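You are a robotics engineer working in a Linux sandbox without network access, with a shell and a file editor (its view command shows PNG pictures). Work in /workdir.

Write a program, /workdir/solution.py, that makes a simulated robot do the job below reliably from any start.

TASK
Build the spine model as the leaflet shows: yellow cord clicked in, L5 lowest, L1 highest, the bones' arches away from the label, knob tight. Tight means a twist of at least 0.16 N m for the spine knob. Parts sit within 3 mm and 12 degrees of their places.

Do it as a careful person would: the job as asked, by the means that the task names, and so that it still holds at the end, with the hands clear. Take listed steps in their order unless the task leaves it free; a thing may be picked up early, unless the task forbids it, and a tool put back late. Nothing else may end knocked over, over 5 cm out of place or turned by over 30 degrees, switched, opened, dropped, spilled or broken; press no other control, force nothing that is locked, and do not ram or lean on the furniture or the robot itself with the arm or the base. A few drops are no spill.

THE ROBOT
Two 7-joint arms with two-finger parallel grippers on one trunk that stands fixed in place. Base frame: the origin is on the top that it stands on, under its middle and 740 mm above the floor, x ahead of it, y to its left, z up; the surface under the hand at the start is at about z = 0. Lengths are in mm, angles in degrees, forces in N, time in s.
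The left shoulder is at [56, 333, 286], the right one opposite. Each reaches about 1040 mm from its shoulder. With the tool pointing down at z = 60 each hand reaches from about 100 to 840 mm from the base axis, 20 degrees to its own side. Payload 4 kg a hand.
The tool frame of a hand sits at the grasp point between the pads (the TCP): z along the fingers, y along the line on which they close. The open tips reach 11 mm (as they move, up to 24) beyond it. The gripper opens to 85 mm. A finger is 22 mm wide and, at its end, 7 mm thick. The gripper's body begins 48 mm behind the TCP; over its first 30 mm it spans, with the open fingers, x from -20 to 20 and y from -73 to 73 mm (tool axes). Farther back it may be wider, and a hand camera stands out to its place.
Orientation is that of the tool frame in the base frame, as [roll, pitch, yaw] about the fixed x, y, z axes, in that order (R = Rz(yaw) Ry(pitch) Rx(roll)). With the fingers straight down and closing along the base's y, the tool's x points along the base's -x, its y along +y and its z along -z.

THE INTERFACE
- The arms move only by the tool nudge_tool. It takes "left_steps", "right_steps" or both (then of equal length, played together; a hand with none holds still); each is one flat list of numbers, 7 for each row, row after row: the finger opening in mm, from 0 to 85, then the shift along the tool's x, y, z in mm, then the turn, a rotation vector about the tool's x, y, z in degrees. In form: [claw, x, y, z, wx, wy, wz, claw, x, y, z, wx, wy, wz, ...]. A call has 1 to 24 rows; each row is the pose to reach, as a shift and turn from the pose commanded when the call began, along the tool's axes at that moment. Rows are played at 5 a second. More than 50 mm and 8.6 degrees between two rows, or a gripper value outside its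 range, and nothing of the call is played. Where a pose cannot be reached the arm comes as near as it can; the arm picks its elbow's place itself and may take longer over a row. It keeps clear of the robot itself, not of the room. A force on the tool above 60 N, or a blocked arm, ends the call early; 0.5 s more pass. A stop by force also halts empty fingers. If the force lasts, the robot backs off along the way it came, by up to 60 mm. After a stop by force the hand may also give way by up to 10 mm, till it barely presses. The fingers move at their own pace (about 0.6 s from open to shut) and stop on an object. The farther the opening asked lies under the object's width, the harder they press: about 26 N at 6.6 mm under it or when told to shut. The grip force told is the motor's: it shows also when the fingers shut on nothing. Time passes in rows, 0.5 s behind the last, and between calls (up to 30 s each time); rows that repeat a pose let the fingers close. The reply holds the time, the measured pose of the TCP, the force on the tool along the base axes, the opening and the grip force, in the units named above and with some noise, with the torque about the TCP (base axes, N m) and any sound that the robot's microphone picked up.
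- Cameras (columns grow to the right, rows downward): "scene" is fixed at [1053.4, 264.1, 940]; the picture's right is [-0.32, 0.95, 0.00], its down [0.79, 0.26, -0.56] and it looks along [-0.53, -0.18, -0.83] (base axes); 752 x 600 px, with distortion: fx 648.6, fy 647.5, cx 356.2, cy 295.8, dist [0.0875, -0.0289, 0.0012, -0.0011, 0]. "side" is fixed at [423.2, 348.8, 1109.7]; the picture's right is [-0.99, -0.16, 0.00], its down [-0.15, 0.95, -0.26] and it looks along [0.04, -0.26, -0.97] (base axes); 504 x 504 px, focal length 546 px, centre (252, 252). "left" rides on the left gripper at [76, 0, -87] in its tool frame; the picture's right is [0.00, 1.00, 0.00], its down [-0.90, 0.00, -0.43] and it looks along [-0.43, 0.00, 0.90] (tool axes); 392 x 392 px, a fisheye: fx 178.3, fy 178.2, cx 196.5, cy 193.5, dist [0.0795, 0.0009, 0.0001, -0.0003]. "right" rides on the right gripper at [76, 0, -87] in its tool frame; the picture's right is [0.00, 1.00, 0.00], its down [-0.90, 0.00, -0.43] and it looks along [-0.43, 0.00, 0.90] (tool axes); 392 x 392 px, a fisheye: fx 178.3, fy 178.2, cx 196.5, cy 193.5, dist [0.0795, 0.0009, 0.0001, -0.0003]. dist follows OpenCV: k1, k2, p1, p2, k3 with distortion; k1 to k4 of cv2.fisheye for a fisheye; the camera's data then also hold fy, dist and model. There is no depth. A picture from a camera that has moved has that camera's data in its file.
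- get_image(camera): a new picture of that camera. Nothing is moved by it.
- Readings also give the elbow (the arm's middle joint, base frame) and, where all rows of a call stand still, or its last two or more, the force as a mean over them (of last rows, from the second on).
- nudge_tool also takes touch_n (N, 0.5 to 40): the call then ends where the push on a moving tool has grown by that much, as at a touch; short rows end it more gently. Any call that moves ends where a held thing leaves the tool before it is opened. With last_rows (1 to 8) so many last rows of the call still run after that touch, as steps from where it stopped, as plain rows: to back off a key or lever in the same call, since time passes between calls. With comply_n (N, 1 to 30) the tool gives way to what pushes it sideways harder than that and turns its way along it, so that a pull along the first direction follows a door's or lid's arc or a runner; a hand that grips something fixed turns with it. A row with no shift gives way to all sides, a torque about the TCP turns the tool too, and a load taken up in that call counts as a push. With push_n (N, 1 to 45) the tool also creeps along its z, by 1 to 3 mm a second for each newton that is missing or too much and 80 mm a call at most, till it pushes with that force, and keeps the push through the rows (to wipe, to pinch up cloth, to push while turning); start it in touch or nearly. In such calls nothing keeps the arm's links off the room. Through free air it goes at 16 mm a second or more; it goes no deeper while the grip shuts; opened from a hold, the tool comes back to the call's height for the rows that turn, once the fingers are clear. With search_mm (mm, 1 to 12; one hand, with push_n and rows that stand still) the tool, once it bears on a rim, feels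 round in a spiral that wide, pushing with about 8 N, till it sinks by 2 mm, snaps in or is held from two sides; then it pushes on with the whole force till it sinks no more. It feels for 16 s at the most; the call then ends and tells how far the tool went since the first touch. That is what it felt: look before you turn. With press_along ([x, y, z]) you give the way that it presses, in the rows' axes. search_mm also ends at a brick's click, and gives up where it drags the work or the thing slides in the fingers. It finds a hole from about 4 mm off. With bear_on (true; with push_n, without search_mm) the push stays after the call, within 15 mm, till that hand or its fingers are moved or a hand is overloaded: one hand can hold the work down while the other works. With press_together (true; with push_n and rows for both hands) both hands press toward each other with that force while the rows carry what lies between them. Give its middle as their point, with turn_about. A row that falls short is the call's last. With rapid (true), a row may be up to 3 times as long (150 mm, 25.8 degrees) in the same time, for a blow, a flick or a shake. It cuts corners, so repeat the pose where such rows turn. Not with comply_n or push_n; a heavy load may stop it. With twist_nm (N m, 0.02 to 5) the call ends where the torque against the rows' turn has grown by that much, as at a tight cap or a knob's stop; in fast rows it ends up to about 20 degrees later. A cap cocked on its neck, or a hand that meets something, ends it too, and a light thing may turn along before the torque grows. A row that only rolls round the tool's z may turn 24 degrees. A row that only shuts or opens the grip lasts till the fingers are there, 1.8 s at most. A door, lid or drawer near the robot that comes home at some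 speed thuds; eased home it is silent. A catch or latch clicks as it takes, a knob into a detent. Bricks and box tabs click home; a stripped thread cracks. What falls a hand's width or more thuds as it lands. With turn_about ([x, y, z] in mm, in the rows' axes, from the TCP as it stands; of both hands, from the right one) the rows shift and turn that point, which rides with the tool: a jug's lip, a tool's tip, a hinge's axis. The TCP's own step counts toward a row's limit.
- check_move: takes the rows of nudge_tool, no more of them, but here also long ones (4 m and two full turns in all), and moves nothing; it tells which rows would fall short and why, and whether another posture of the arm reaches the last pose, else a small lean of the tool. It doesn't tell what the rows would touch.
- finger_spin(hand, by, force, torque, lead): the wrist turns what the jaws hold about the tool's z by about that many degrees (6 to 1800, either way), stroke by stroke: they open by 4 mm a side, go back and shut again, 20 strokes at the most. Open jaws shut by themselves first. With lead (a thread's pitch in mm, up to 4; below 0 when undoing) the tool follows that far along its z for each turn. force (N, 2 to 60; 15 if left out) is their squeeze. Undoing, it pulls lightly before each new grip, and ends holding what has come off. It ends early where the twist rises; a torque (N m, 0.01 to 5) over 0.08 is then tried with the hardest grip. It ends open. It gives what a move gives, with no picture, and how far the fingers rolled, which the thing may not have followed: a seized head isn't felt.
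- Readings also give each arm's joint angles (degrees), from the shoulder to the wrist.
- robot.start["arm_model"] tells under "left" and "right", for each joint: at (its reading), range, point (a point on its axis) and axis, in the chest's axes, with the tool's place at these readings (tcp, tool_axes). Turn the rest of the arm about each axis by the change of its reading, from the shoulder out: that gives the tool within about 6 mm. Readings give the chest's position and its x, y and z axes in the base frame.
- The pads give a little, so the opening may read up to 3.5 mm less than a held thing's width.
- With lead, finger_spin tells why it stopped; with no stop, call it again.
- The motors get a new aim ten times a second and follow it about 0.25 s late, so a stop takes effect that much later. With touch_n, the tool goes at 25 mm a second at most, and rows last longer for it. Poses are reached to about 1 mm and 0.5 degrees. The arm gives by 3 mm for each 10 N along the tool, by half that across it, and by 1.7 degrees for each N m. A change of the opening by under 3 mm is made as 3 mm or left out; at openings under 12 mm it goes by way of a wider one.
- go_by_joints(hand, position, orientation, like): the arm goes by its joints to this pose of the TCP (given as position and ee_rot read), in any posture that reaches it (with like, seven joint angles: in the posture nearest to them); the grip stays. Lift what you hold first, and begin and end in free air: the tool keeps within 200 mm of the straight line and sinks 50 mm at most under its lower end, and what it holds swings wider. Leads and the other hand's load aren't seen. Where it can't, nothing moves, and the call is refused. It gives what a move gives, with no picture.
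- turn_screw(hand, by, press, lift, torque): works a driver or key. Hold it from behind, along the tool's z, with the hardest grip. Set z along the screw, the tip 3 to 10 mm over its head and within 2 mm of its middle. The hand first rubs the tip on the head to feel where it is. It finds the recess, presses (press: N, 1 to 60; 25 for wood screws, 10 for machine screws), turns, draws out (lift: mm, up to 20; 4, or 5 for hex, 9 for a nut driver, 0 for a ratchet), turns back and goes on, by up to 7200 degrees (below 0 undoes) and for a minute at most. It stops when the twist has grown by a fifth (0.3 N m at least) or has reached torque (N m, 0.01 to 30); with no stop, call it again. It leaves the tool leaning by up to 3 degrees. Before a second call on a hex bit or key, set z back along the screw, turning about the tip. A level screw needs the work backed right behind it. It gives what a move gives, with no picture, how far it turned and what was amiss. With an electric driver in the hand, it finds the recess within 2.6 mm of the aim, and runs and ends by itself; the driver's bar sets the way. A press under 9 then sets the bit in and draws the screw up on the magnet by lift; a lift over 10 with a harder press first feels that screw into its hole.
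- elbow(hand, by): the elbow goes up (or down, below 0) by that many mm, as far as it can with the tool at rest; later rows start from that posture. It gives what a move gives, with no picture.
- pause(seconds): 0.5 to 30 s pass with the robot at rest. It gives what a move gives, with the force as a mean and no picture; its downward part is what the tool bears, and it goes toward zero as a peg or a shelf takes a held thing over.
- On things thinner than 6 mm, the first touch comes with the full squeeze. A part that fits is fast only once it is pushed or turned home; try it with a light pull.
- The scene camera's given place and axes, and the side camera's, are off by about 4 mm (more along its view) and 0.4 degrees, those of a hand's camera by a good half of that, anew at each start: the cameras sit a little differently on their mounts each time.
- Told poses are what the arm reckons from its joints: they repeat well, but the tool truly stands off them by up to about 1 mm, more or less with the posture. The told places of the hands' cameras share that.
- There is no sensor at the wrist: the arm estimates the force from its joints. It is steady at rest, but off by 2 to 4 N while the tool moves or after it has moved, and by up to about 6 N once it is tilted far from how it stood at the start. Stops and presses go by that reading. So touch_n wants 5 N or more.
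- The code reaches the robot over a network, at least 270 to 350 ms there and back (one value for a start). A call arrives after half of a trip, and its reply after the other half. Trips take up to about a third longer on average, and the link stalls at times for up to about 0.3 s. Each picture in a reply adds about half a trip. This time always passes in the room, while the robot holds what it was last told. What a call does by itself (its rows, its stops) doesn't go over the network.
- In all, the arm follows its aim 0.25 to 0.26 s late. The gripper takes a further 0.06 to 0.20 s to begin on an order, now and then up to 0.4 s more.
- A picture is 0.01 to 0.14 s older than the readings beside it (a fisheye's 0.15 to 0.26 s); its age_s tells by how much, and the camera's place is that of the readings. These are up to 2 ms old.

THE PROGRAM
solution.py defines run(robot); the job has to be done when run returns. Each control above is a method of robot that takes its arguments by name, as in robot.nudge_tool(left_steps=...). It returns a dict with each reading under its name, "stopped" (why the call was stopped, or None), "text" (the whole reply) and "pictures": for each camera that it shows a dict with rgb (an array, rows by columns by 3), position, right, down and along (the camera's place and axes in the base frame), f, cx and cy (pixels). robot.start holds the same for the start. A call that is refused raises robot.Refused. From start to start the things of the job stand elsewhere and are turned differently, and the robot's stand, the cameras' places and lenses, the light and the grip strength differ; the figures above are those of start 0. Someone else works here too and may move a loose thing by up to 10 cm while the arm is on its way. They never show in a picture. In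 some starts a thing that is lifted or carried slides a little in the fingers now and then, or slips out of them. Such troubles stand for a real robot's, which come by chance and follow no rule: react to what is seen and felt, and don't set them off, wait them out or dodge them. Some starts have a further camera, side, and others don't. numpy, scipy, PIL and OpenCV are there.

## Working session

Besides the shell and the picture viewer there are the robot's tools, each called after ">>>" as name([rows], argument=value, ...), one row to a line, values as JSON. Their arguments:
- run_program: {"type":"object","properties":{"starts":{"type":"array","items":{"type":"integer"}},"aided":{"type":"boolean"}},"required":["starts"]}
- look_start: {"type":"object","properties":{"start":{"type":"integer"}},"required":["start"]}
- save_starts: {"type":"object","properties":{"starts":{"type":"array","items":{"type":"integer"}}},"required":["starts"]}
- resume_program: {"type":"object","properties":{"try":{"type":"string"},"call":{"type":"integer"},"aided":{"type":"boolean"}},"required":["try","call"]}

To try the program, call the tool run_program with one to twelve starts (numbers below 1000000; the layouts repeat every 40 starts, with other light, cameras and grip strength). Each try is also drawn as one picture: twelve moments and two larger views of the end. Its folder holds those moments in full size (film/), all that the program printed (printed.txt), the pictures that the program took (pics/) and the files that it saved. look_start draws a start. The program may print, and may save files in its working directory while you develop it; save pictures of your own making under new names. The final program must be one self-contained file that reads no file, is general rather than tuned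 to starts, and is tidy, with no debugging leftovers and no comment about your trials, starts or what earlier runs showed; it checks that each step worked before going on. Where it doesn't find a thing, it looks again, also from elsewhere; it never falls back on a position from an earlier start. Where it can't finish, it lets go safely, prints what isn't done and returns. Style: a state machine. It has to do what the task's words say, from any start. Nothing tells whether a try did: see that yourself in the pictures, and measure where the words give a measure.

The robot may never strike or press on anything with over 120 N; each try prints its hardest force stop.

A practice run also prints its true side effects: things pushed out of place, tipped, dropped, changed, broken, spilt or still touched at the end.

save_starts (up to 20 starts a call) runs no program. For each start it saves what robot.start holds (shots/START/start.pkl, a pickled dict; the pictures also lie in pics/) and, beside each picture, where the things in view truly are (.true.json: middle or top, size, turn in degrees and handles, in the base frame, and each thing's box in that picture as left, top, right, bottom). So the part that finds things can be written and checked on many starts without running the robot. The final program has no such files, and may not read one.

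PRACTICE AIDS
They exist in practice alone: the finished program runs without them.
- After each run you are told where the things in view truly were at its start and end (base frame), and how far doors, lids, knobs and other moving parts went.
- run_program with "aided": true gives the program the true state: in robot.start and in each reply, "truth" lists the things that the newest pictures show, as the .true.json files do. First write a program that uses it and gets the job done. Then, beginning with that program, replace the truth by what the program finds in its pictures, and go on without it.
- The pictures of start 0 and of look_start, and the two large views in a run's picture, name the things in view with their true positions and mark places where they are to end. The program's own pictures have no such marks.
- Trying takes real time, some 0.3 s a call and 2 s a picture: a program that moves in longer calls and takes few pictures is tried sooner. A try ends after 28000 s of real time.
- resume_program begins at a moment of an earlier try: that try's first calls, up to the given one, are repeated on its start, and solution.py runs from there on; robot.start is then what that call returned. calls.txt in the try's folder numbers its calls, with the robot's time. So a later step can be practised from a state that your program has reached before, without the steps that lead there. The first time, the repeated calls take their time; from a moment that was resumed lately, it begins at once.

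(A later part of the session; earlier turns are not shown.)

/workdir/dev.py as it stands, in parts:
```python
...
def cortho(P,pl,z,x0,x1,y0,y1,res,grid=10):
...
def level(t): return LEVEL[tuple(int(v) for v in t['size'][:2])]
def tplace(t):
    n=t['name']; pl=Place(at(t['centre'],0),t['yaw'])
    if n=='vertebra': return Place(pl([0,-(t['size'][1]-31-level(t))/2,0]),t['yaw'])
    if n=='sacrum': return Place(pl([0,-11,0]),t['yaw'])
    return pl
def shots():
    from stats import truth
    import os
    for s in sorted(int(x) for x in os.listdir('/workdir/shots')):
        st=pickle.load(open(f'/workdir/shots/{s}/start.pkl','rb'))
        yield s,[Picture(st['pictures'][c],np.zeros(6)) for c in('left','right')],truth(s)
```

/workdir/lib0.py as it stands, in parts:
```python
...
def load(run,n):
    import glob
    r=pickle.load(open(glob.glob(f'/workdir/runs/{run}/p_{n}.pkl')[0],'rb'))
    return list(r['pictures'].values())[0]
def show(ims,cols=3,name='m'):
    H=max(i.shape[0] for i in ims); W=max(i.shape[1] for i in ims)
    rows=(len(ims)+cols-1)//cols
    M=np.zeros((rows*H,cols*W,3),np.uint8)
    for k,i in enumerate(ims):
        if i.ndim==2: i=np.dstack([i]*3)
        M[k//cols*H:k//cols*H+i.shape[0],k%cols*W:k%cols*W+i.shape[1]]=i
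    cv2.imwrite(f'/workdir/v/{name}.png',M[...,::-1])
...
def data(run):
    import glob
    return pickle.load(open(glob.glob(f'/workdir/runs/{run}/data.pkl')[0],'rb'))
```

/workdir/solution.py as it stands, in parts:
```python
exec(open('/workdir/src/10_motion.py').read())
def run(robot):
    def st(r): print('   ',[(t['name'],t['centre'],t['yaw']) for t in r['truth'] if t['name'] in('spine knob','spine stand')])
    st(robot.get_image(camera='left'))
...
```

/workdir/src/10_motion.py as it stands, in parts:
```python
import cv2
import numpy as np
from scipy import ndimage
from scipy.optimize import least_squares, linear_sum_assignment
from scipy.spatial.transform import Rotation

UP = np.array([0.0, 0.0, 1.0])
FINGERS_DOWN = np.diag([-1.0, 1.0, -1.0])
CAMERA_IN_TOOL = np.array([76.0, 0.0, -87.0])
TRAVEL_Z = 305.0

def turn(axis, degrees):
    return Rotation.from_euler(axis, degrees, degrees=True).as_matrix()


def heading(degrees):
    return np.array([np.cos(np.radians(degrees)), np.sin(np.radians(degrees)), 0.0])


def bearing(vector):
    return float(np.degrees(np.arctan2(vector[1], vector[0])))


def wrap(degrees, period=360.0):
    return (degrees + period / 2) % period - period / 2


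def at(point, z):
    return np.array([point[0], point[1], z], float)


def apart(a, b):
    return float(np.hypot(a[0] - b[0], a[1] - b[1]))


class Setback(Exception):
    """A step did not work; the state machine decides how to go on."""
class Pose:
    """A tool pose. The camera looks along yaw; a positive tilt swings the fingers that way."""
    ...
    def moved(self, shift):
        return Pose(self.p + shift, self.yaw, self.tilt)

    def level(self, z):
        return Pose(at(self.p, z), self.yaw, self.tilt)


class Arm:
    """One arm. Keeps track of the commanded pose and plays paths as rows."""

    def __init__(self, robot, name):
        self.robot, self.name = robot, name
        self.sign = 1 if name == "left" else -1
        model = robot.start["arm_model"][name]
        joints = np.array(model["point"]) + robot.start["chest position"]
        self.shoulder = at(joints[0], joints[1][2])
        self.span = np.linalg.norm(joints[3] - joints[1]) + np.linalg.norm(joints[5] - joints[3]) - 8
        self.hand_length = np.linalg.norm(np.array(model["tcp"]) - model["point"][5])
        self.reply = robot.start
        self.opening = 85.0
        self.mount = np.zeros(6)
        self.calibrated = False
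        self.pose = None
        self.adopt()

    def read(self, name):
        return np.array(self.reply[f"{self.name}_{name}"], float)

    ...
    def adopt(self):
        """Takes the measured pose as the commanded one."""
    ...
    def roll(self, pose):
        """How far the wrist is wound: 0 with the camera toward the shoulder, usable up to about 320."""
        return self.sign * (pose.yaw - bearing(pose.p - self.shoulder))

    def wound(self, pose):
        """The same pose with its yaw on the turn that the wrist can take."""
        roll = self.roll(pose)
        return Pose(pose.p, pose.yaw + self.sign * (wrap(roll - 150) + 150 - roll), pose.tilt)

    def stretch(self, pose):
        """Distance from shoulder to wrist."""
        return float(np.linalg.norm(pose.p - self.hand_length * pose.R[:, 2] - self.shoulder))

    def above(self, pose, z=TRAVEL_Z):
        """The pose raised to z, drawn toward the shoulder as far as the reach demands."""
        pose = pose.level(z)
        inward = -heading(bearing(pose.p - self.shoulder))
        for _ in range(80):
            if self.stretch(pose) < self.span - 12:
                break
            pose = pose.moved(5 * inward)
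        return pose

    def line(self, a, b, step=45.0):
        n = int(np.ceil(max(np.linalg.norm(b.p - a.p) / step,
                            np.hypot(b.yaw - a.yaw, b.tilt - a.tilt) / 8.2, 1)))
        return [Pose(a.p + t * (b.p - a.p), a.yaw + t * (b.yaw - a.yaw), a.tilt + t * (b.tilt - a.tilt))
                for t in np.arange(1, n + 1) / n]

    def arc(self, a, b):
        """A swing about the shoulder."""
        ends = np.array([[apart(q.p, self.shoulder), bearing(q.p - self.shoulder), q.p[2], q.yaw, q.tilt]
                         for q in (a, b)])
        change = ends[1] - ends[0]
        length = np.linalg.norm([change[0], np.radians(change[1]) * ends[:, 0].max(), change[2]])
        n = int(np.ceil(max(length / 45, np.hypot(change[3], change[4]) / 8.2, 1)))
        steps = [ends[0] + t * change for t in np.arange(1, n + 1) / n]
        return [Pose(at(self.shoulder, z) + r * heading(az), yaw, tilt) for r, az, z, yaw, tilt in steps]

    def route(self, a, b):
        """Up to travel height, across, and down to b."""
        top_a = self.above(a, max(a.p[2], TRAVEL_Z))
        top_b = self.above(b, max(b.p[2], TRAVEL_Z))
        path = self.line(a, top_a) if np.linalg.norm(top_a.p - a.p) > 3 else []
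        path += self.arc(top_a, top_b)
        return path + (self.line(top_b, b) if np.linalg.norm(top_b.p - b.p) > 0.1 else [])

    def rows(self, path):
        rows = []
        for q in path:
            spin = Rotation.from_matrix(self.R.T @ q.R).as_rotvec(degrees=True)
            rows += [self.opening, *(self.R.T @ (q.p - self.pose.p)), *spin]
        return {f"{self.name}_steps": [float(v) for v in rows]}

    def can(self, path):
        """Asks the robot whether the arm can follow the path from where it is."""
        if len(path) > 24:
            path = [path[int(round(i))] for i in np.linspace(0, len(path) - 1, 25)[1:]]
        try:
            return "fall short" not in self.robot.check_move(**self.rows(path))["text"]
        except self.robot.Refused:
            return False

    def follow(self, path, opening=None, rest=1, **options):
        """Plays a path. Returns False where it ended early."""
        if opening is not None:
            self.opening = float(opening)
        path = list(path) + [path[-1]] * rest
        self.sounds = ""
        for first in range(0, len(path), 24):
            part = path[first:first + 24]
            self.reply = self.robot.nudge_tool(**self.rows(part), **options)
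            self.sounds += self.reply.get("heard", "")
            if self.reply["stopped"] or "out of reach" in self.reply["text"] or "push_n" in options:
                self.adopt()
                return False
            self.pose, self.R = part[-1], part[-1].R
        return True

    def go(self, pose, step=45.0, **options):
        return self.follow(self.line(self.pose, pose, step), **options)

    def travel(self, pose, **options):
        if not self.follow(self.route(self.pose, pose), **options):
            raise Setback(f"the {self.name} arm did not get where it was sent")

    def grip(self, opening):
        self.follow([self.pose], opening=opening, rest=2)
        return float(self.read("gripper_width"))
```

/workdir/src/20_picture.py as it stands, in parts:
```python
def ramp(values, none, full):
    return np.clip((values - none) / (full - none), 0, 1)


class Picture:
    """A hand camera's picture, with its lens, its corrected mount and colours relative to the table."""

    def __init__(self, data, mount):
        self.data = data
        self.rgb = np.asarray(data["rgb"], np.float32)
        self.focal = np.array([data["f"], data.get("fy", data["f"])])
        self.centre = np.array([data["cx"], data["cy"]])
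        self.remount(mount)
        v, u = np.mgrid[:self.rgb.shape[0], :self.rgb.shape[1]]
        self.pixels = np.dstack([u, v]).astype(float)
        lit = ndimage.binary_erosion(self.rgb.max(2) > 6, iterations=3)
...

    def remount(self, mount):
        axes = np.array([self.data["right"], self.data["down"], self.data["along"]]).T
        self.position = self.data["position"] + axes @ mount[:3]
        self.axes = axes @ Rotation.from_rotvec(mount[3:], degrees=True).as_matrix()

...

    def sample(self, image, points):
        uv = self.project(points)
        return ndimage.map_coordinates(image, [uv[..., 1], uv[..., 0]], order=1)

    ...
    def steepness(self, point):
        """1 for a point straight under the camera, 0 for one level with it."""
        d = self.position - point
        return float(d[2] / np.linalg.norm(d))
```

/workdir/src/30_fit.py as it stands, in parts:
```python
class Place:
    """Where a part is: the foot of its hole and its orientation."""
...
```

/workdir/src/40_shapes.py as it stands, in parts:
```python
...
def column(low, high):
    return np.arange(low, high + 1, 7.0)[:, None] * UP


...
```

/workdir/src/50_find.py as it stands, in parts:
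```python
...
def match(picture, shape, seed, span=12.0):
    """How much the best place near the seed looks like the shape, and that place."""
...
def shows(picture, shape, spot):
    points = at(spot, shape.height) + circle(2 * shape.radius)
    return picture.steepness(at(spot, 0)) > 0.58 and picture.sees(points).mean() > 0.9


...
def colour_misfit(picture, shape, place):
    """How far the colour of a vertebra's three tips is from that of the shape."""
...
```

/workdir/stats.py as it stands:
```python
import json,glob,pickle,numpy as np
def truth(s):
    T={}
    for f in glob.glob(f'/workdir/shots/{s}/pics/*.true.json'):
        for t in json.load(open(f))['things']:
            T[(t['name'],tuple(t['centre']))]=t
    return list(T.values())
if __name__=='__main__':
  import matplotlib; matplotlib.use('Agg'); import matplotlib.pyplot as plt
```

```bash
cd /workdir; cat > /tmp/a.py <<'E'
from dev import *
K={'spinal disc':DISC,'vertebra':VERTEBRAE[2],'sacrum':SACRUM,'spine knob':KNOB,'spine stand':STAND}
S={};low=[];cm=[]
for s,Ps,T in shots():
    for P in Ps:
        for t in T:
            if t['name'] not in K: continue
            sh=K[t['name']]
            if not shows(P,sh,t['centre']): continue
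            sc,pl=match(P,sh,t['centre'])
            stp=P.steepness(at(t['centre'],0))
            S.setdefault((sh.name,stp>0.8),[]).append(sc)
            if sc<0.55 and stp>0.7: low.append((sc,stp,s,cortho(P,pl,10,-80,80,-80,80,.8,0)))
            if t['name']=='vertebra' and sc>0.6:
                m=np.array([colour_misfit(P,v,pl) for v in VERTEBRAE]); k=5-level(t); cm.append((stp,np.delete(m,k).min()-m[k]))
for k in sorted(S): print(k,len(S[k]),np.round(np.percentile(S[k],[0,2,10,50]),2))
cm=np.array(cm); print(np.round(np.percentile(cm[cm[:,0]>.8,1],[0,1,5,50]),2),np.round(np.percentile(cm[cm[:,0]<.8,1],[0,1,5,50]),2))
print(len(low))
ims=[]
for sc,stp,s,im in sorted(low,key=lambda l:-l[1])[:24]:
    cv2.putText(im,f'{s} {sc:.2f} {stp:.2f}',(2,14),0,.5,(255,255,0)); ims.append(im)
show(ims,8)
E
python - < /tmp/a.py | tr -d "',"
```

```text
(L3 False) 159 [0.04 0.54 0.78 0.97]
(L3 True) 116 [0.78 0.87 0.94 0.99]
(disc False) 186 [0.   0.34 0.7  0.97]
(disc True) 386 [0.06 0.67 0.98 1.  ]
(knob False) 23 [0.46 0.5  0.6  0.71]
(knob True) 69 [0.64 0.65 0.78 0.98]
(sacrum False) 32 [0.7  0.75 0.85 0.94]
(sacrum True) 56 [0.79 0.9  0.98 1.  ]
(stand False) 15 [0.62 0.67 0.82 1.  ]
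(stand True) 95 [0.67 0.72 0.79 0.99]
[0.12 0.15 0.19 0.36] [-0.2   0.02  0.08  0.26]
12
```

View /workdir/v/m.png

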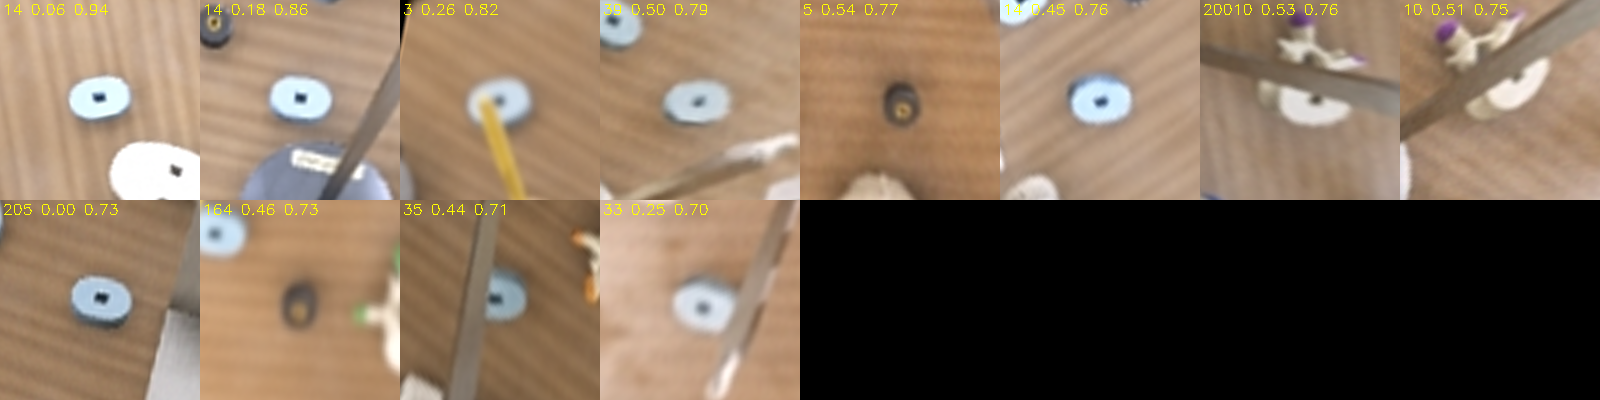

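```bash
cd /workdir; python - <<'E'
s=open('/workdir/src/20_picture.py').read()
a=s.index('    def __init__'); b=s.index('    def remount')
s=s[:a]+'''    def __init__(self, data, mount, opening=85.0):
        self.data = data
        self.rgb = np.asarray(data["rgb"], np.float32)
        self.focal = np.array([data["f"], data.get("fy", data["f"])])
        self.centre = np.array([data["cx"], data["cy"]])
        self.remount(mount)
        pixels = np.dstack(np.meshgrid(np.arange(self.rgb.shape[1]), np.arange(self.rgb.shape[0])))
        du, dv = np.moveaxis(pixels - self.centre, 2, 0)
        past_fingers = (dv < 5 + 0.2 * opening) | ((np.abs(du) < 0.66 * opening) & (dv < 1.2 * opening))
        self.clear = ndimage.binary_erosion(self.rgb.max(2) > 6, iterations=3) & past_fingers
        rays = self.rays(pixels)
        ground = self.position - rays * (self.position[2] / np.minimum(rays[..., 2:], -0.05))
        on_table = self.clear & (np.abs(ground[..., 0] - 520) < 520) & (np.abs(ground[..., 1]) < 340)
        smooth = cv2.GaussianBlur(self.rgb, (0, 0), 0.6)
        log = np.log(smooth + 6)
        colour = np.dstack([log[..., 0] - log[..., 1], log[..., 2] - log[..., 1], log[..., 1]])
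        sample = colour[on_table if on_table.sum() > 500 else self.clear]
        warmth = sample[:, 0] - sample[:, 1]
        table = np.median(sample[warmth > np.percentile(warmth, 90) - 0.2], axis=0)
        self.brightness = float(np.exp(table[2]))
        self.red, self.blue, light = np.moveaxis(colour - table, 2, 0).astype(np.float32)
        cool = self.blue - self.red
        bright = ramp(light, 0.0, np.clip(0.6 * np.log(261 / self.brightness), 0.05, 0.2))
        clipped_blue = ramp(smooth[..., 2], 225, 245) * ramp(smooth[..., 2] - smooth[..., 0], 8, 24)
        self.looks = {
            "wood": ramp(cool, 0.3, 0.15) * ramp(cool, -0.3, -0.18),
            "pale": ramp(cool, 0.12, 0.28) * bright,
            "blue": np.maximum(ramp(cool, 0.38, 0.56), clipped_blue) * bright,
            "dark": ramp(cool, 0.12, 0.26) * ramp(light, 0.22, 0.02),
            "cream": ramp(cool, 0.45, 0.35) * ramp(light, -0.05, 0.2),
            "brass": ramp(cool, 0.35, 0.15),
            "yellow": ramp(self.blue, -0.12, -0.3),
            "dull": ramp(light, 0.3, 0.0),
        }

'''+s[b:]
a=s.index('    def hit'); b=s.index('    def sample')
s=s[:a]+s[b:]
open('/workdir/src/20_picture.py','w').write(s)

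s=open('/workdir/src/10_motion.py').read()
s=s.replace("import cv2\n",'''"""Builds the spine model: finds the parts with the hand cameras and threads them on in the leaflet's order."""
from enum import Enum, auto

import cv2
''',1)
s=s.replace("CAMERA_IN_TOOL = np.array([76.0, 0.0, -87.0])\n","")
s=s.replace('''        return Pose(at(self.p, z), self.yaw, self.tilt)
''','''        return Pose(at(self.p, z), self.yaw, self.tilt)

    def back(self, distance):
        return self.moved(-distance * self.R[:, 2])


def line(a, b, step=45.0):
    n = int(np.ceil(max(np.linalg.norm(b.p - a.p) / step, np.hypot(b.yaw - a.yaw, b.tilt - a.tilt) / 8.2, 1)))
    return [Pose(a.p + t * (b.p - a.p), a.yaw + t * (b.yaw - a.yaw), a.tilt + t * (b.tilt - a.tilt))
            for t in np.arange(1, n + 1) / n]
''')
a=s.index('    def line(self'); b=s.index('    def arc(')
s=s[:a]+s[b:]
s=s.replace('self.line(','line(')
s=s.replace('''        self.span = np.linalg.norm(joints[3] - joints[1]) + np.linalg.norm(joints[5] - joints[3]) - 8
''','''        self.upper_arm, self.forearm = np.linalg.norm(joints[[3, 5]] - joints[[1, 3]], axis=1)
        self.span = self.upper_arm + self.forearm - 8
''')
s=s.replace('''        self.calibrated = False
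        self.pose = None
''','''        self.parked = False
''')
a=s.index('    def stretch('); b=s.index('    def above(')
s=s[:a]+'''    def wrist(self, pose):
        return pose.back(self.hand_length).p

    def stretch(self, pose):
        return float(np.linalg.norm(self.wrist(pose) - self.shoulder))

    def reaches(self, pose):
        return self.stretch(pose) < self.span - 3 and apart(self.wrist(pose), self.shoulder) > 225

    def links(self, pose):
        """Points along the upper arm and the forearm, with the elbow somewhat short of its highest."""
        length, wrist = self.stretch(pose), self.wrist(pose)
        way = (wrist - self.shoulder) / length
        along = (length ** 2 + self.upper_arm ** 2 - self.forearm ** 2) / (2 * length)
        rise = (UP - way[2] * way) / np.linalg.norm(UP - way[2] * way)
        elbow = self.shoulder + along * way + 0.7 * np.sqrt(max(self.upper_arm ** 2 - along ** 2, 0)) * rise
        return np.r_[np.linspace(self.shoulder, elbow, 14)[3:], np.linspace(elbow, wrist, 12)]

'''+s[b:]
a=s.index('    def can(')
s=s[:a]+'''    def can(self, path):
        """Asks the robot whether the arm can follow the path from where it is."""
        if len(path) > 24:
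            path = [path[int(round(i))] for i in np.linspace(0, len(path) - 1, 25)[1:]]
        try:
            return "fall short" not in self.robot.check_move(**self.rows(path))["text"]
        except self.robot.Refused:
            return False

    def follow(self, path, opening=None, rest=1, **options):
        """Plays a path. Returns False where it ended early."""
        if opening is not None:
            self.opening = float(opening)
        path = list(path) + [path[-1]] * rest
        self.parked = False
        for first in range(0, len(path), 24):
            part = path[first:first + 24]
            self.reply = self.robot.nudge_tool(**self.rows(part), **options)
            if self.reply["stopped"] or "out of reach" in self.reply["text"] or "push_n" in options:
                self.adopt()
                return False
            self.pose, self.R = part[-1], part[-1].R
        return True

    def go(self, pose, step=45.0, **options):
        return self.follow(line(self.pose, pose, step), **options)

    def move(self, path, **options):
        if not self.follow(path, **options):
            raise Setback(f"the {self.name} arm did not get where it was sent")

    def travel(self, pose, **options):
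        self.move(self.route(self.pose, pose), **options)

    def park(self):
        """Swings the arm out to its own side, clear of the table."""
        if not self.parked:
            self.travel(Pose(at(self.shoulder, 360) + 470 * heading(self.sign * 62), self.sign * 212))
            self.parked = True

    def grip(self, opening):
        self.follow([self.pose], opening=opening, rest=2)
        return self.width()

    def width(self):
        return float(self.read("gripper_width"))

    def look(self):
        picture = self.robot.get_image(camera=self.name)["pictures"][self.name]
        return Picture(picture, self.mount, self.width())
'''
open('/workdir/src/10_motion.py','w').write(s)
E
cat > src/60_plan.py <<'E'


def finger_reach(opening):
    """How far the fingertips stand beyond the TCP."""
    return np.sqrt(57 ** 2 - (opening / 2 - 5.5) ** 2) - 32.6


def hand_boxes(opening):
    """The hand as boxes in the tool frame (low corner, high corner), mirrored about y = 0."""
    half, tip = opening / 2, finger_reach(opening)
    return np.array([[(-11, half, tip - 37), (11, half + 8.5, tip)],
                     [(-19, -1, -48), (19, min(half + 32, 75), tip - 33)],
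                     [(-20, -1, -80), (20, 73, -48)],
                     [(-38, -1, -100), (38, 66, -78)],
                     [(-47, -1, -360), (47, 47, -100)],
                     [(38, -1, -135), (102, 20, -75)],
                     [(0, -1, -175), (82, 47, -125)]])


def padded(points, margin):
    return np.c_[points, np.full(len(points), margin)]


def hand_gap(pose, opening, obstacles):
    """The least room between the hand and the obstacles or the table; below 0 they are too near."""
    boxes = hand_boxes(opening)
    lowest = pose.p[2] + (boxes[1:] * pose.R[2]).min(1).sum(1).min() - 8
    local = (obstacles[:, :3] - pose.p) @ pose.R
    local[:, 1] = np.abs(local[:, 1])
    outside = np.maximum(np.maximum(boxes[:, None, 0] - local, local - boxes[:, None, 1]), 0)
    return min(lowest + 10 * (lowest > 0), float((np.linalg.norm(outside, axis=2) - obstacles[:, 3]).min()))


def point_gap(points, obstacles):
    return float((distance.cdist(points, obstacles[:, :3]) - obstacles[:, 3]).min())


def path_gap(arm, path, opening, obstacles, load=None):
    """The least room along a path for the hand, the arm and a load given in the tool frame."""
    gap, tall = np.inf, obstacles[obstacles[:, 2] > 100]
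    for a, b in zip(path, path[1:]):
        for pose in line(a, b, 16.0):
            gap = min(gap, hand_gap(pose, opening, obstacles), point_gap(arm.links(pose), tall) - 46)
            if load is not None:
                gap = min(gap, point_gap(pose.p + load @ pose.R.T, obstacles) - 5)
            if gap < 0:
                return gap
    return gap


class Grip:
    """A way to hold a part: where the pads meet it, the hand's turn and tilt, and the fingertips' height."""

    def __init__(self, point, yaw, width, floor, opening, tilt=0.0, skew=0.0, slack=2.0, effort=0.0):
        self.point, self.yaw, self.tilt, self.skew = np.array(point, float), yaw + skew, tilt, skew
        self.width, self.floor, self.opening, self.slack = width, floor, opening, slack
        self.effort = effort + abs(tilt) / 20 + (skew / 15) ** 2 + max(tilt, 0) / 25

    def pose(self, place):
        """The tool pose that has the middle of the pads, at the height of the contact, on the point."""
        yaw, angle = place.yaw + self.yaw, np.radians(abs(self.tilt))
        depth, slope = self.point[2] - self.floor, max(np.tan(angle), 1e-6)
        middle = (min(depth / slope, 22 / np.cos(angle) - depth * slope) - depth * slope) / 2
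        tip = place(at(self.point, self.floor + 11 * np.sin(angle)))
        tip = tip + np.sign(self.tilt) * (11 * np.cos(angle) - middle) * heading(yaw)
        return Pose(tip, yaw, self.tilt).back(finger_reach(self.width))

    def holds(self, width):
        return abs(width - self.width) < self.slack


def working_grips(shape):
    """Grips from above that let the part be put in its place."""
    if shape is DISC:
        return [Grip((0, 0, 5), yaw, 48.8, 1.2, 60) for yaw in (90, 270)]
    if shape is SACRUM:
        return [Grip((0, 11, 28), yaw, 55.2, 13, 72) for yaw in (0, 180)]
    if shape is KNOB:
        return [Grip((0, 0, 8), yaw, 29.2, 2, 44) for yaw in range(0, 360, 20)]
    if shape is CORD:
        return [Grip((0, 0, 167), yaw, 8.0, 153, 32, slack=3) for yaw in range(0, 360, 20)]
    return [Grip((0, 0, 14), yaw, shape.width - 0.1, 5, shape.width + 14, slack=1.4, effort=effort)
            for yaw, effort in ((90, 0.0), (270, 0.6))]


def fetching_grips(shape):
    """Any grips that will do to carry the part to a better spot."""
    if shape is DISC:
        handles = [((0, 0, 5), 90, 45, 1.2, 60, 8), ((0, 0, 5), 0, 37, 1.2, 50, 8)]
    elif shape is SACRUM:
        handles = [((0, 11, 28), 0, 62, 12, 82, 10)]
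    elif shape is KNOB:
        handles = [((0, 0, 8), yaw, 29, 2, 44, 3) for yaw in (0, 60, 120)]
    elif shape is CORD:
        handles = []
    else:
        handles = [((0, -1, 14), 90, shape.width - 2, 4, shape.width + 12, 5), ((0, 64, 13), 90, 10, 3, 30, 7),
                   ((43, 32, 19.5), 10, 9, 3, 24, 6.5), ((-43, 32, 19.5), -10, 9, 3, 24, 6.5)]
    return [Grip(point, yaw + flip, width, floor, opening, tilt, skew, slack)
            for point, yaw, width, floor, opening, slack in handles for flip in (0, 180)
            for tilt in (0, -15, -25, -35, -42, -49, -56, -63, 15, 30, 45) for skew in range(-32, 33, 8)]


class Thing:
    def __init__(self, shape, place):
        self.shape, self.place = shape, place

    def centre(self):
        return self.place(self.shape.middle)

    def solid(self, margin):
        return padded(self.place(self.shape.solid), margin)


class Layout:
    """What is known of the things on the table and on the stand."""

    def __init__(self):
        self.loose, self.built = [], []
        self.stand = self.leaflet = self.block = self.bare = None

    def seat(self):
        """The height at which the next part comes to rest on the rod."""
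        return STAND.height + sum(shape.height for shape in self.built if shape is not CORD)

    def on_stand(self, z, local=(0, 0, 0), turned=0.0):
        return Place(at(self.stand(local), z), self.stand.yaw + turned)

    def model(self):
        parts, z = [padded(self.stand(STAND.solid), 3), padded(self.stand(column(28, 242)), 14)], STAND.height
        for shape in self.built:
            if shape is CORD:
                parts.append(Thing(CORD, self.on_stand(CORD_SEAT, SACRUM.socket)).solid(14))
            else:
                parts.append(Thing(shape, self.on_stand(z)).solid(8))
                z += shape.height
        return np.concatenate(parts)

    def obstacles(self, without=None):
        """Points to keep clear of, each with its margin."""
        parts = [self.model(), padded(column(0, 600)[::3], 28)]
        parts += [padded(column(0, 300)[::3] + [60, y, 0], 48) for y in (-330, 330)]
        parts += [thing.solid(14 if thing.shape is CORD else 2.5) for thing in self.loose if thing is not without]
        if self.block is not None:
            parts.append(padded(self.block(CORD.block), 4))
        if self.leaflet is not None:
            parts.append(padded(self.leaflet(LEAFLET), 17))
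        return np.concatenate(parts)

    def free_spots(self, thing):
        """Bare spots of the table with room around them for the hand, whichever way the thing lies."""
        obstacles = self.obstacles(thing)
        spots = TABLE[self.bare][::7]
        room = distance.cdist(spots[:, :2], obstacles[:, :2]) - obstacles[:, 3]
        needed = np.where(obstacles[:, 2] > 60, 125, thing.shape.radius + 28)
        return spots[(room > needed).all(1) & (spots[:, 0] > 200)]


class Plan:
    """How one part is picked up, and where the hand then takes it."""

    def __init__(self, arm, thing, grip, effort):
        self.arm, self.thing, self.grip, self.effort = arm, thing, grip, effort
        self.grasp = arm.wound(grip.pose(thing.place))
        self.goal = None
        self.fetch = False

    def way_in(self, start):
        hover = self.grasp.back(HOVER)
        return [start] + self.arm.route(start, hover) + line(hover, self.grasp)

    def way_out(self):
        lifted = self.grasp.moved(LIFT * UP)
        return [lifted] + self.arm.route(lifted, self.goal)


def plans_for(layout, arms, thing, grips):
    """The plans that leave the hand room at the part, the easiest first."""
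    others = layout.obstacles(thing)
    near = others[np.linalg.norm(others[:, :2] - thing.place.p[:2], axis=1) < 420]
    near, tall = np.r_[near, thing.solid(0.8)], others[others[:, 2] > 100]
    plans = []
    for arm in arms:
        for grip in grips:
            plan = Plan(arm, thing, grip, grip.effort + 0.7 * arm.parked)
            if not (arm.reaches(plan.grasp) and arm.reaches(plan.grasp.back(HOVER))):
                continue
            if min(hand_gap(plan.grasp, grip.opening, near), point_gap(arm.links(plan.grasp), tall) - 46) > 0:
                room = min(hand_gap(plan.grasp, grip.opening, others), point_gap(arm.links(plan.grasp), tall) - 60)
                plan.effort += max(0, 1 - room / 12) + max(0, abs(arm.roll(plan.grasp) - 150) - 150) / 15
                plan.effort += max(0, 1 - (arm.span - arm.stretch(plan.grasp)) / 20)
                plans.append(plan)
    return sorted(plans, key=lambda plan: plan.effort)


def goals_on_stand(layout, plan):
    """The hand's poses that hold the part just above its way onto the stand."""
    shape, grip = plan.thing.shape, plan.grip
    if shape is CORD:
        places = [layout.on_stand(SOCKET_TOP + 14, SACRUM.socket, 270 + skew - grip.yaw) for skew in (0, -16, 16)]
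    elif shape is KNOB:
        facing = bearing(layout.stand.p - plan.arm.shoulder) - layout.stand.yaw - grip.yaw
        places = [layout.on_stand(OVER_STUD, turned=facing + plan.arm.sign * roll) for roll in (180, 120, 240)]
    else:
        places = [layout.on_stand(OVER_STUD, turned=turned) for turned in np.arange(0, 360, shape.period)]
        places.sort(key=lambda place: abs(wrap(place.yaw + grip.yaw - layout.stand.yaw - 90)))
    return [pose for pose in (plan.arm.wound(grip.pose(place)) for place in places)
            if plan.arm.reaches(pose) and abs(plan.arm.roll(pose) - 150) < 174]


def goals_on_table(layout, arms, plan):
    """The hand's poses that set a fetched part down where an arm that works at the stand can pick it up."""
    arm, thing = plan.arm, plan.thing
    workers = [a for a in arms if a.reaches(Pose(at(layout.stand.p, OVER_STUD + 35), 0))]
    spots = [spot for spot in layout.free_spots(thing) if any(300 < apart(spot, a.shoulder) < 670 for a in workers)]
    obstacles = layout.obstacles(thing)
    for spot in sorted(spots, key=lambda spot: apart(spot, thing.centre()))[:400:4]:
        swing = bearing(spot - arm.shoulder) - bearing(thing.centre() - arm.shoulder)
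        for yaw in thing.place.yaw + swing + np.array([0, 30, -30]):
            pose = arm.wound(plan.grip.pose(Place(spot - turn("z", yaw) @ thing.shape.middle, yaw)))
            if arm.reaches(pose) and apart(arm.wrist(pose), arm.shoulder) > 290 and abs(arm.roll(pose) - 150) < 165:
                way = [pose.moved(LIFT * UP), pose, pose.back(HOVER)]
                if path_gap(arm, way, plan.grip.opening, obstacles) > 4:
                    yield pose
                    break
E
cat > src/45_measures.py <<'E'
STEPS = [SACRUM, CORD] + [part for vertebra in VERTEBRAE for part in (DISC, vertebra)] + [DISC, KNOB]
LEAFLET = np.array([(x, share * depth, share * 265) for x in np.linspace(-210, 210, 22) for share in np.linspace(0, 1, 16)
                    for depth in ((134, 193) if abs(x) > 205 else (134,))]
                   + [(x, y, z) for x in (-210, 210) for y in range(20, 194, 20) for z in range(0, min(2 * y, 265), 20)])

HOVER = 45.0
LIFT = 45.0
OVER_STUD = STAND.stud_top + 13
SOCKET_TOP = STAND.height + SACRUM.height
CORD_SEAT = 44.0
E
sed -i 's/^from scipy.spatial.transform/from scipy.spatial import distance\nfrom scipy.spatial.transform/' src/10_motion.py
cat >> dev.py <<'E'
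KIND={'spinal disc':DISC,'sacrum':SACRUM,'spine knob':KNOB,'yellow nerve cord':CORD}
def tshape(t): return VERTEBRAE[5-level(t)] if t['name']=='vertebra' else KIND.get(t['name'])
def tlayout(T):
    L=Layout()
    for t in T:
        sh=tshape(t)
        if sh is CORD: L.block=Place(at(t['centre'],6)); L.loose.append(Thing(CORD,L.block))
        elif sh: L.loose.append(Thing(sh,tplace(t)))
        elif t['name']=='spine stand': L.stand=tplace(t)
        elif t['name']=='leaflet': L.leaflet=Place(tplace(t)([0,-96.5,0]),t['yaw'])
    if L.leaflet is None: L.leaflet=Place([680,-185,0],180)
    L.bare=(np.abs(TABLE[...,1])<310)&(TABLE[...,0]<1000)
    return L
E
cat > /tmp/sim.py <<'E'
from dev import *
from stats import truth
import time
class Rb: pass
for s in range(40):
    rb=Rb(); rb.start=pickle.load(open(f'shots/{s}/start.pkl','rb'))
    arms=[Arm(rb,'left'),Arm(rb,'right')]; arms[1].parked=True
    L=tlayout(truth(s)); out=[]; t0=time.time()
    for sh in STEPS:
        for attempt in range(3):
            things=sorted([t for t in L.loose if t.shape is sh],key=lambda t:apart(t.centre(),L.stand.p))
            if not things: out.append('missing'+sh.name); break
            th=things[0]; ob=L.obstacles(th)
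            def ok(p):
                w=p.way_in(Pose([400,100*p.arm.sign,305],p.grasp.yaw)); return path_gap(p.arm,w,p.grip.opening,ob)>0
            P=next((p for p in plans_for(L,arms,th,working_grips(sh)) if goals_on_stand(L,p) and ok(p)),None)
            if P:
                L.loose.remove(th); L.built.append(sh); break
            for p in plans_for(L,arms,th,fetching_grips(sh)):
                g=next(goals_on_table(L,arms,p),None) if ok(p) else None
                if g:
                    pt=p.grip.point; h='B' if abs(pt[1])<20 else 'S' if pt[1]>60 else 'T'
                    out.append(f"{sh.name}:{p.arm.name[0]}{h}{p.grip.tilt}/{p.grip.skew}")
                    Rr=g.R@p.grasp.R.T; th.place=Place(g.p+Rr@(th.place.p-p.grasp.p),R=Rr@th.place.R); break
            else:
                out.append(f'FAIL {sh.name} {np.round(th.centre())}'); L.loose.remove(th); L.built.append(sh); break
    print(s,' '.join(out),round(time.time()-t0))
E
python - < /tmp/sim.py
```

```text
< truncated: earlier output is in /tmp/bash_jobs.1000/f5e73f1fda64/stdout >
 0.] FAIL disc [182. 217.   0.] FAIL L2 [684. -37.   0.] FAIL disc [175.  71.   0.] FAIL L1 [816. -42.   0.] FAIL disc [307. -99.   0.] FAIL knob [119. -71.   0.] 17
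12 FAIL sacrum [136. 239.   0.] FAIL cord [181.   7.   6.] FAIL disc [269.  86.   0.] FAIL L5 [ 318. -117.    0.] FAIL disc [278. 165.   0.] FAIL L4 [676. 161.   0.] FAIL disc [406. -49.   0.] FAIL L3 [530.  35.   0.] FAIL disc [152. 103.   0.] FAIL L2 [ 515. -100.    0.] FAIL disc [ 285. -207.    0.] FAIL L1 [681.  32.   0.] FAIL disc [ 142. -167.    0.] FAIL knob [105. -26.   0.] 23
13 FAIL sacrum [325. -55.   0.] FAIL cord [226. -87.   6.] FAIL disc [321.  27.   0.] FAIL L5 [709. 146.   0.] FAIL disc [364. 161.   0.] FAIL L4 [749. -59.   0.] FAIL disc [ 508. -162.    0.] FAIL L3 [529. 214.   0.] FAIL disc [ 325. -150.    0.] FAIL L2 [626. -21.   0.] FAIL disc [254. 161.   0.] FAIL L1 [885.  57.   0.] FAIL disc [158. 142.   0.] FAIL knob [256.  89.   0.] 20
14 FAIL sacrum [ 305. -123.    0.] FAIL cord [244.  51.   6.] FAIL disc [392. 110.   0.] FAIL L5 [492. 278.   0.] FAIL disc [ 418. -192.    0.] FAIL L4 [716.  74.   0.] FAIL disc [391. 215.   0.] FAIL L3 [562. 117.   0.] FAIL disc [ 220. -162.    0.] FAIL L2 [609. -43.   0.] FAIL disc [224. 203.   0.] FAIL L1 [754. -54.   0.] FAIL disc [104.   5.   0.] FAIL knob [313. 153.   0.] 20
15 FAIL sacrum [247. 264.   0.] FAIL cord [164. -39.   6.] FAIL disc [474. -93.   0.] FAIL L5 [733.  78.   0.] FAIL disc [319. -60.   0.] FAIL L4 [743. -49.   0.] FAIL disc [443. 181.   0.] FAIL L3 [607. 104.   0.] FAIL disc [302. 145.   0.] FAIL L2 [596. -38.   0.] FAIL disc [190.  82.   0.] FAIL L1 [874. 115.   0.] FAIL disc [ 241. -192.    0.] FAIL knob [240.  12.   0.] 16
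16 FAIL sacrum [ 87. 213.   0.] FAIL cord [ 201. -172.    6.] FAIL disc [304.  45.   0.] FAIL L5 [519. 200.   0.] FAIL disc [396. 153.   0.] FAIL L4 [619. -88.   0.] FAIL disc [ 407. -173.    0.] FAIL L3 [683. 177.   0.] FAIL disc [ 289. -174.    0.] FAIL L2 [588.  54.   0.] FAIL disc [172. 193.   0.] FAIL L1 [880.  20.   0.] FAIL disc [ 107. -114.    0.] FAIL knob [122.   7.   0.] 18
17 FAIL sacrum [ 364. -240.    0.] FAIL cord [ 264. -114.    6.] FAIL disc [ 384. -118.    0.] FAIL L5 [702.  53.   0.] FAIL disc [569.   7.   0.] FAIL L4 [ 722. -100.    0.] FAIL disc [ 451. -138.    0.] FAIL L3 [448. 198.   0.] FAIL disc [217.  77.   0.] FAIL L2 [574. 150.   0.] FAIL disc [138.  20.   0.] FAIL L1 [782. 192.   0.] FAIL disc [116. 205.   0.] FAIL knob [ 105. -119.    0.] 22
18 FAIL sacrum [469. 237.   0.] FAIL cord [ 253. -113.    6.] FAIL disc [580.  95.   0.] FAIL L5 [859. 241.   0.] FAIL disc [288. -26.   0.] FAIL L4 [800.  -5.   0.] FAIL disc [402. 197.   0.] FAIL L3 [636. 218.   0.] FAIL disc [254.  75.   0.] FAIL L2 [611. -60.   0.] FAIL disc [261. 174.   0.] FAIL L1 [947.   9.   0.] FAIL disc [170.  53.   0.] FAIL knob [ 334. -139.    0.] 20
19 FAIL sacrum [274. 180.   0.] FAIL cord [145. -82.   6.] FAIL disc [292.  43.   0.] FAIL L5 [712. 155.   0.] FAIL disc [439. 208.   0.] FAIL L4 [682. -11.   0.] FAIL disc [545. 209.   0.] FAIL L3 [570.  32.   0.] FAIL disc [ 382. -193.    0.] FAIL L2 [503. -91.   0.] FAIL disc [ 199. -185.    0.] FAIL L1 [910.  87.   0.] FAIL disc [92.  6.  0.] FAIL knob [173.   2.   0.] 22
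20 FAIL sacrum [280. -27.   0.] FAIL cord [177. -23.   6.] FAIL disc [438.  41.   0.] FAIL L5 [535. 283.   0.] FAIL disc [419. 194.   0.] FAIL L4 [677. 187.   0.] FAIL disc [289. 215.   0.] FAIL L3 [284.  95.   0.] FAIL disc [176. 195.   0.] FAIL L2 [422. -69.   0.] FAIL disc [222. 292.   0.] FAIL L1 [818. -49.   0.] FAIL disc [59. 83.  0.] FAIL knob [ 275. -194.    0.] 20
21 FAIL sacrum [253.  44.   0.] FAIL cord [149. -34.   6.] FAIL disc [ 464. -120.    0.] FAIL L5 [705. 147.   0.] FAIL disc [284. -60.   0.] FAIL L4 [736. -71.   0.] FAIL disc [394. 180.   0.] FAIL L3 [497. 180.   0.] FAIL disc [311. 218.   0.] FAIL L2 [ 574. -120.    0.] FAIL disc [ 349. -233.    0.] FAIL L1 [877.  27.   0.] FAIL disc [228. 285.   0.] FAIL knob [342. 312.   0.]
Still running in the background as job /tmp/bash_jobs.1000/f5e73f1fda64 (pid 3040).
```

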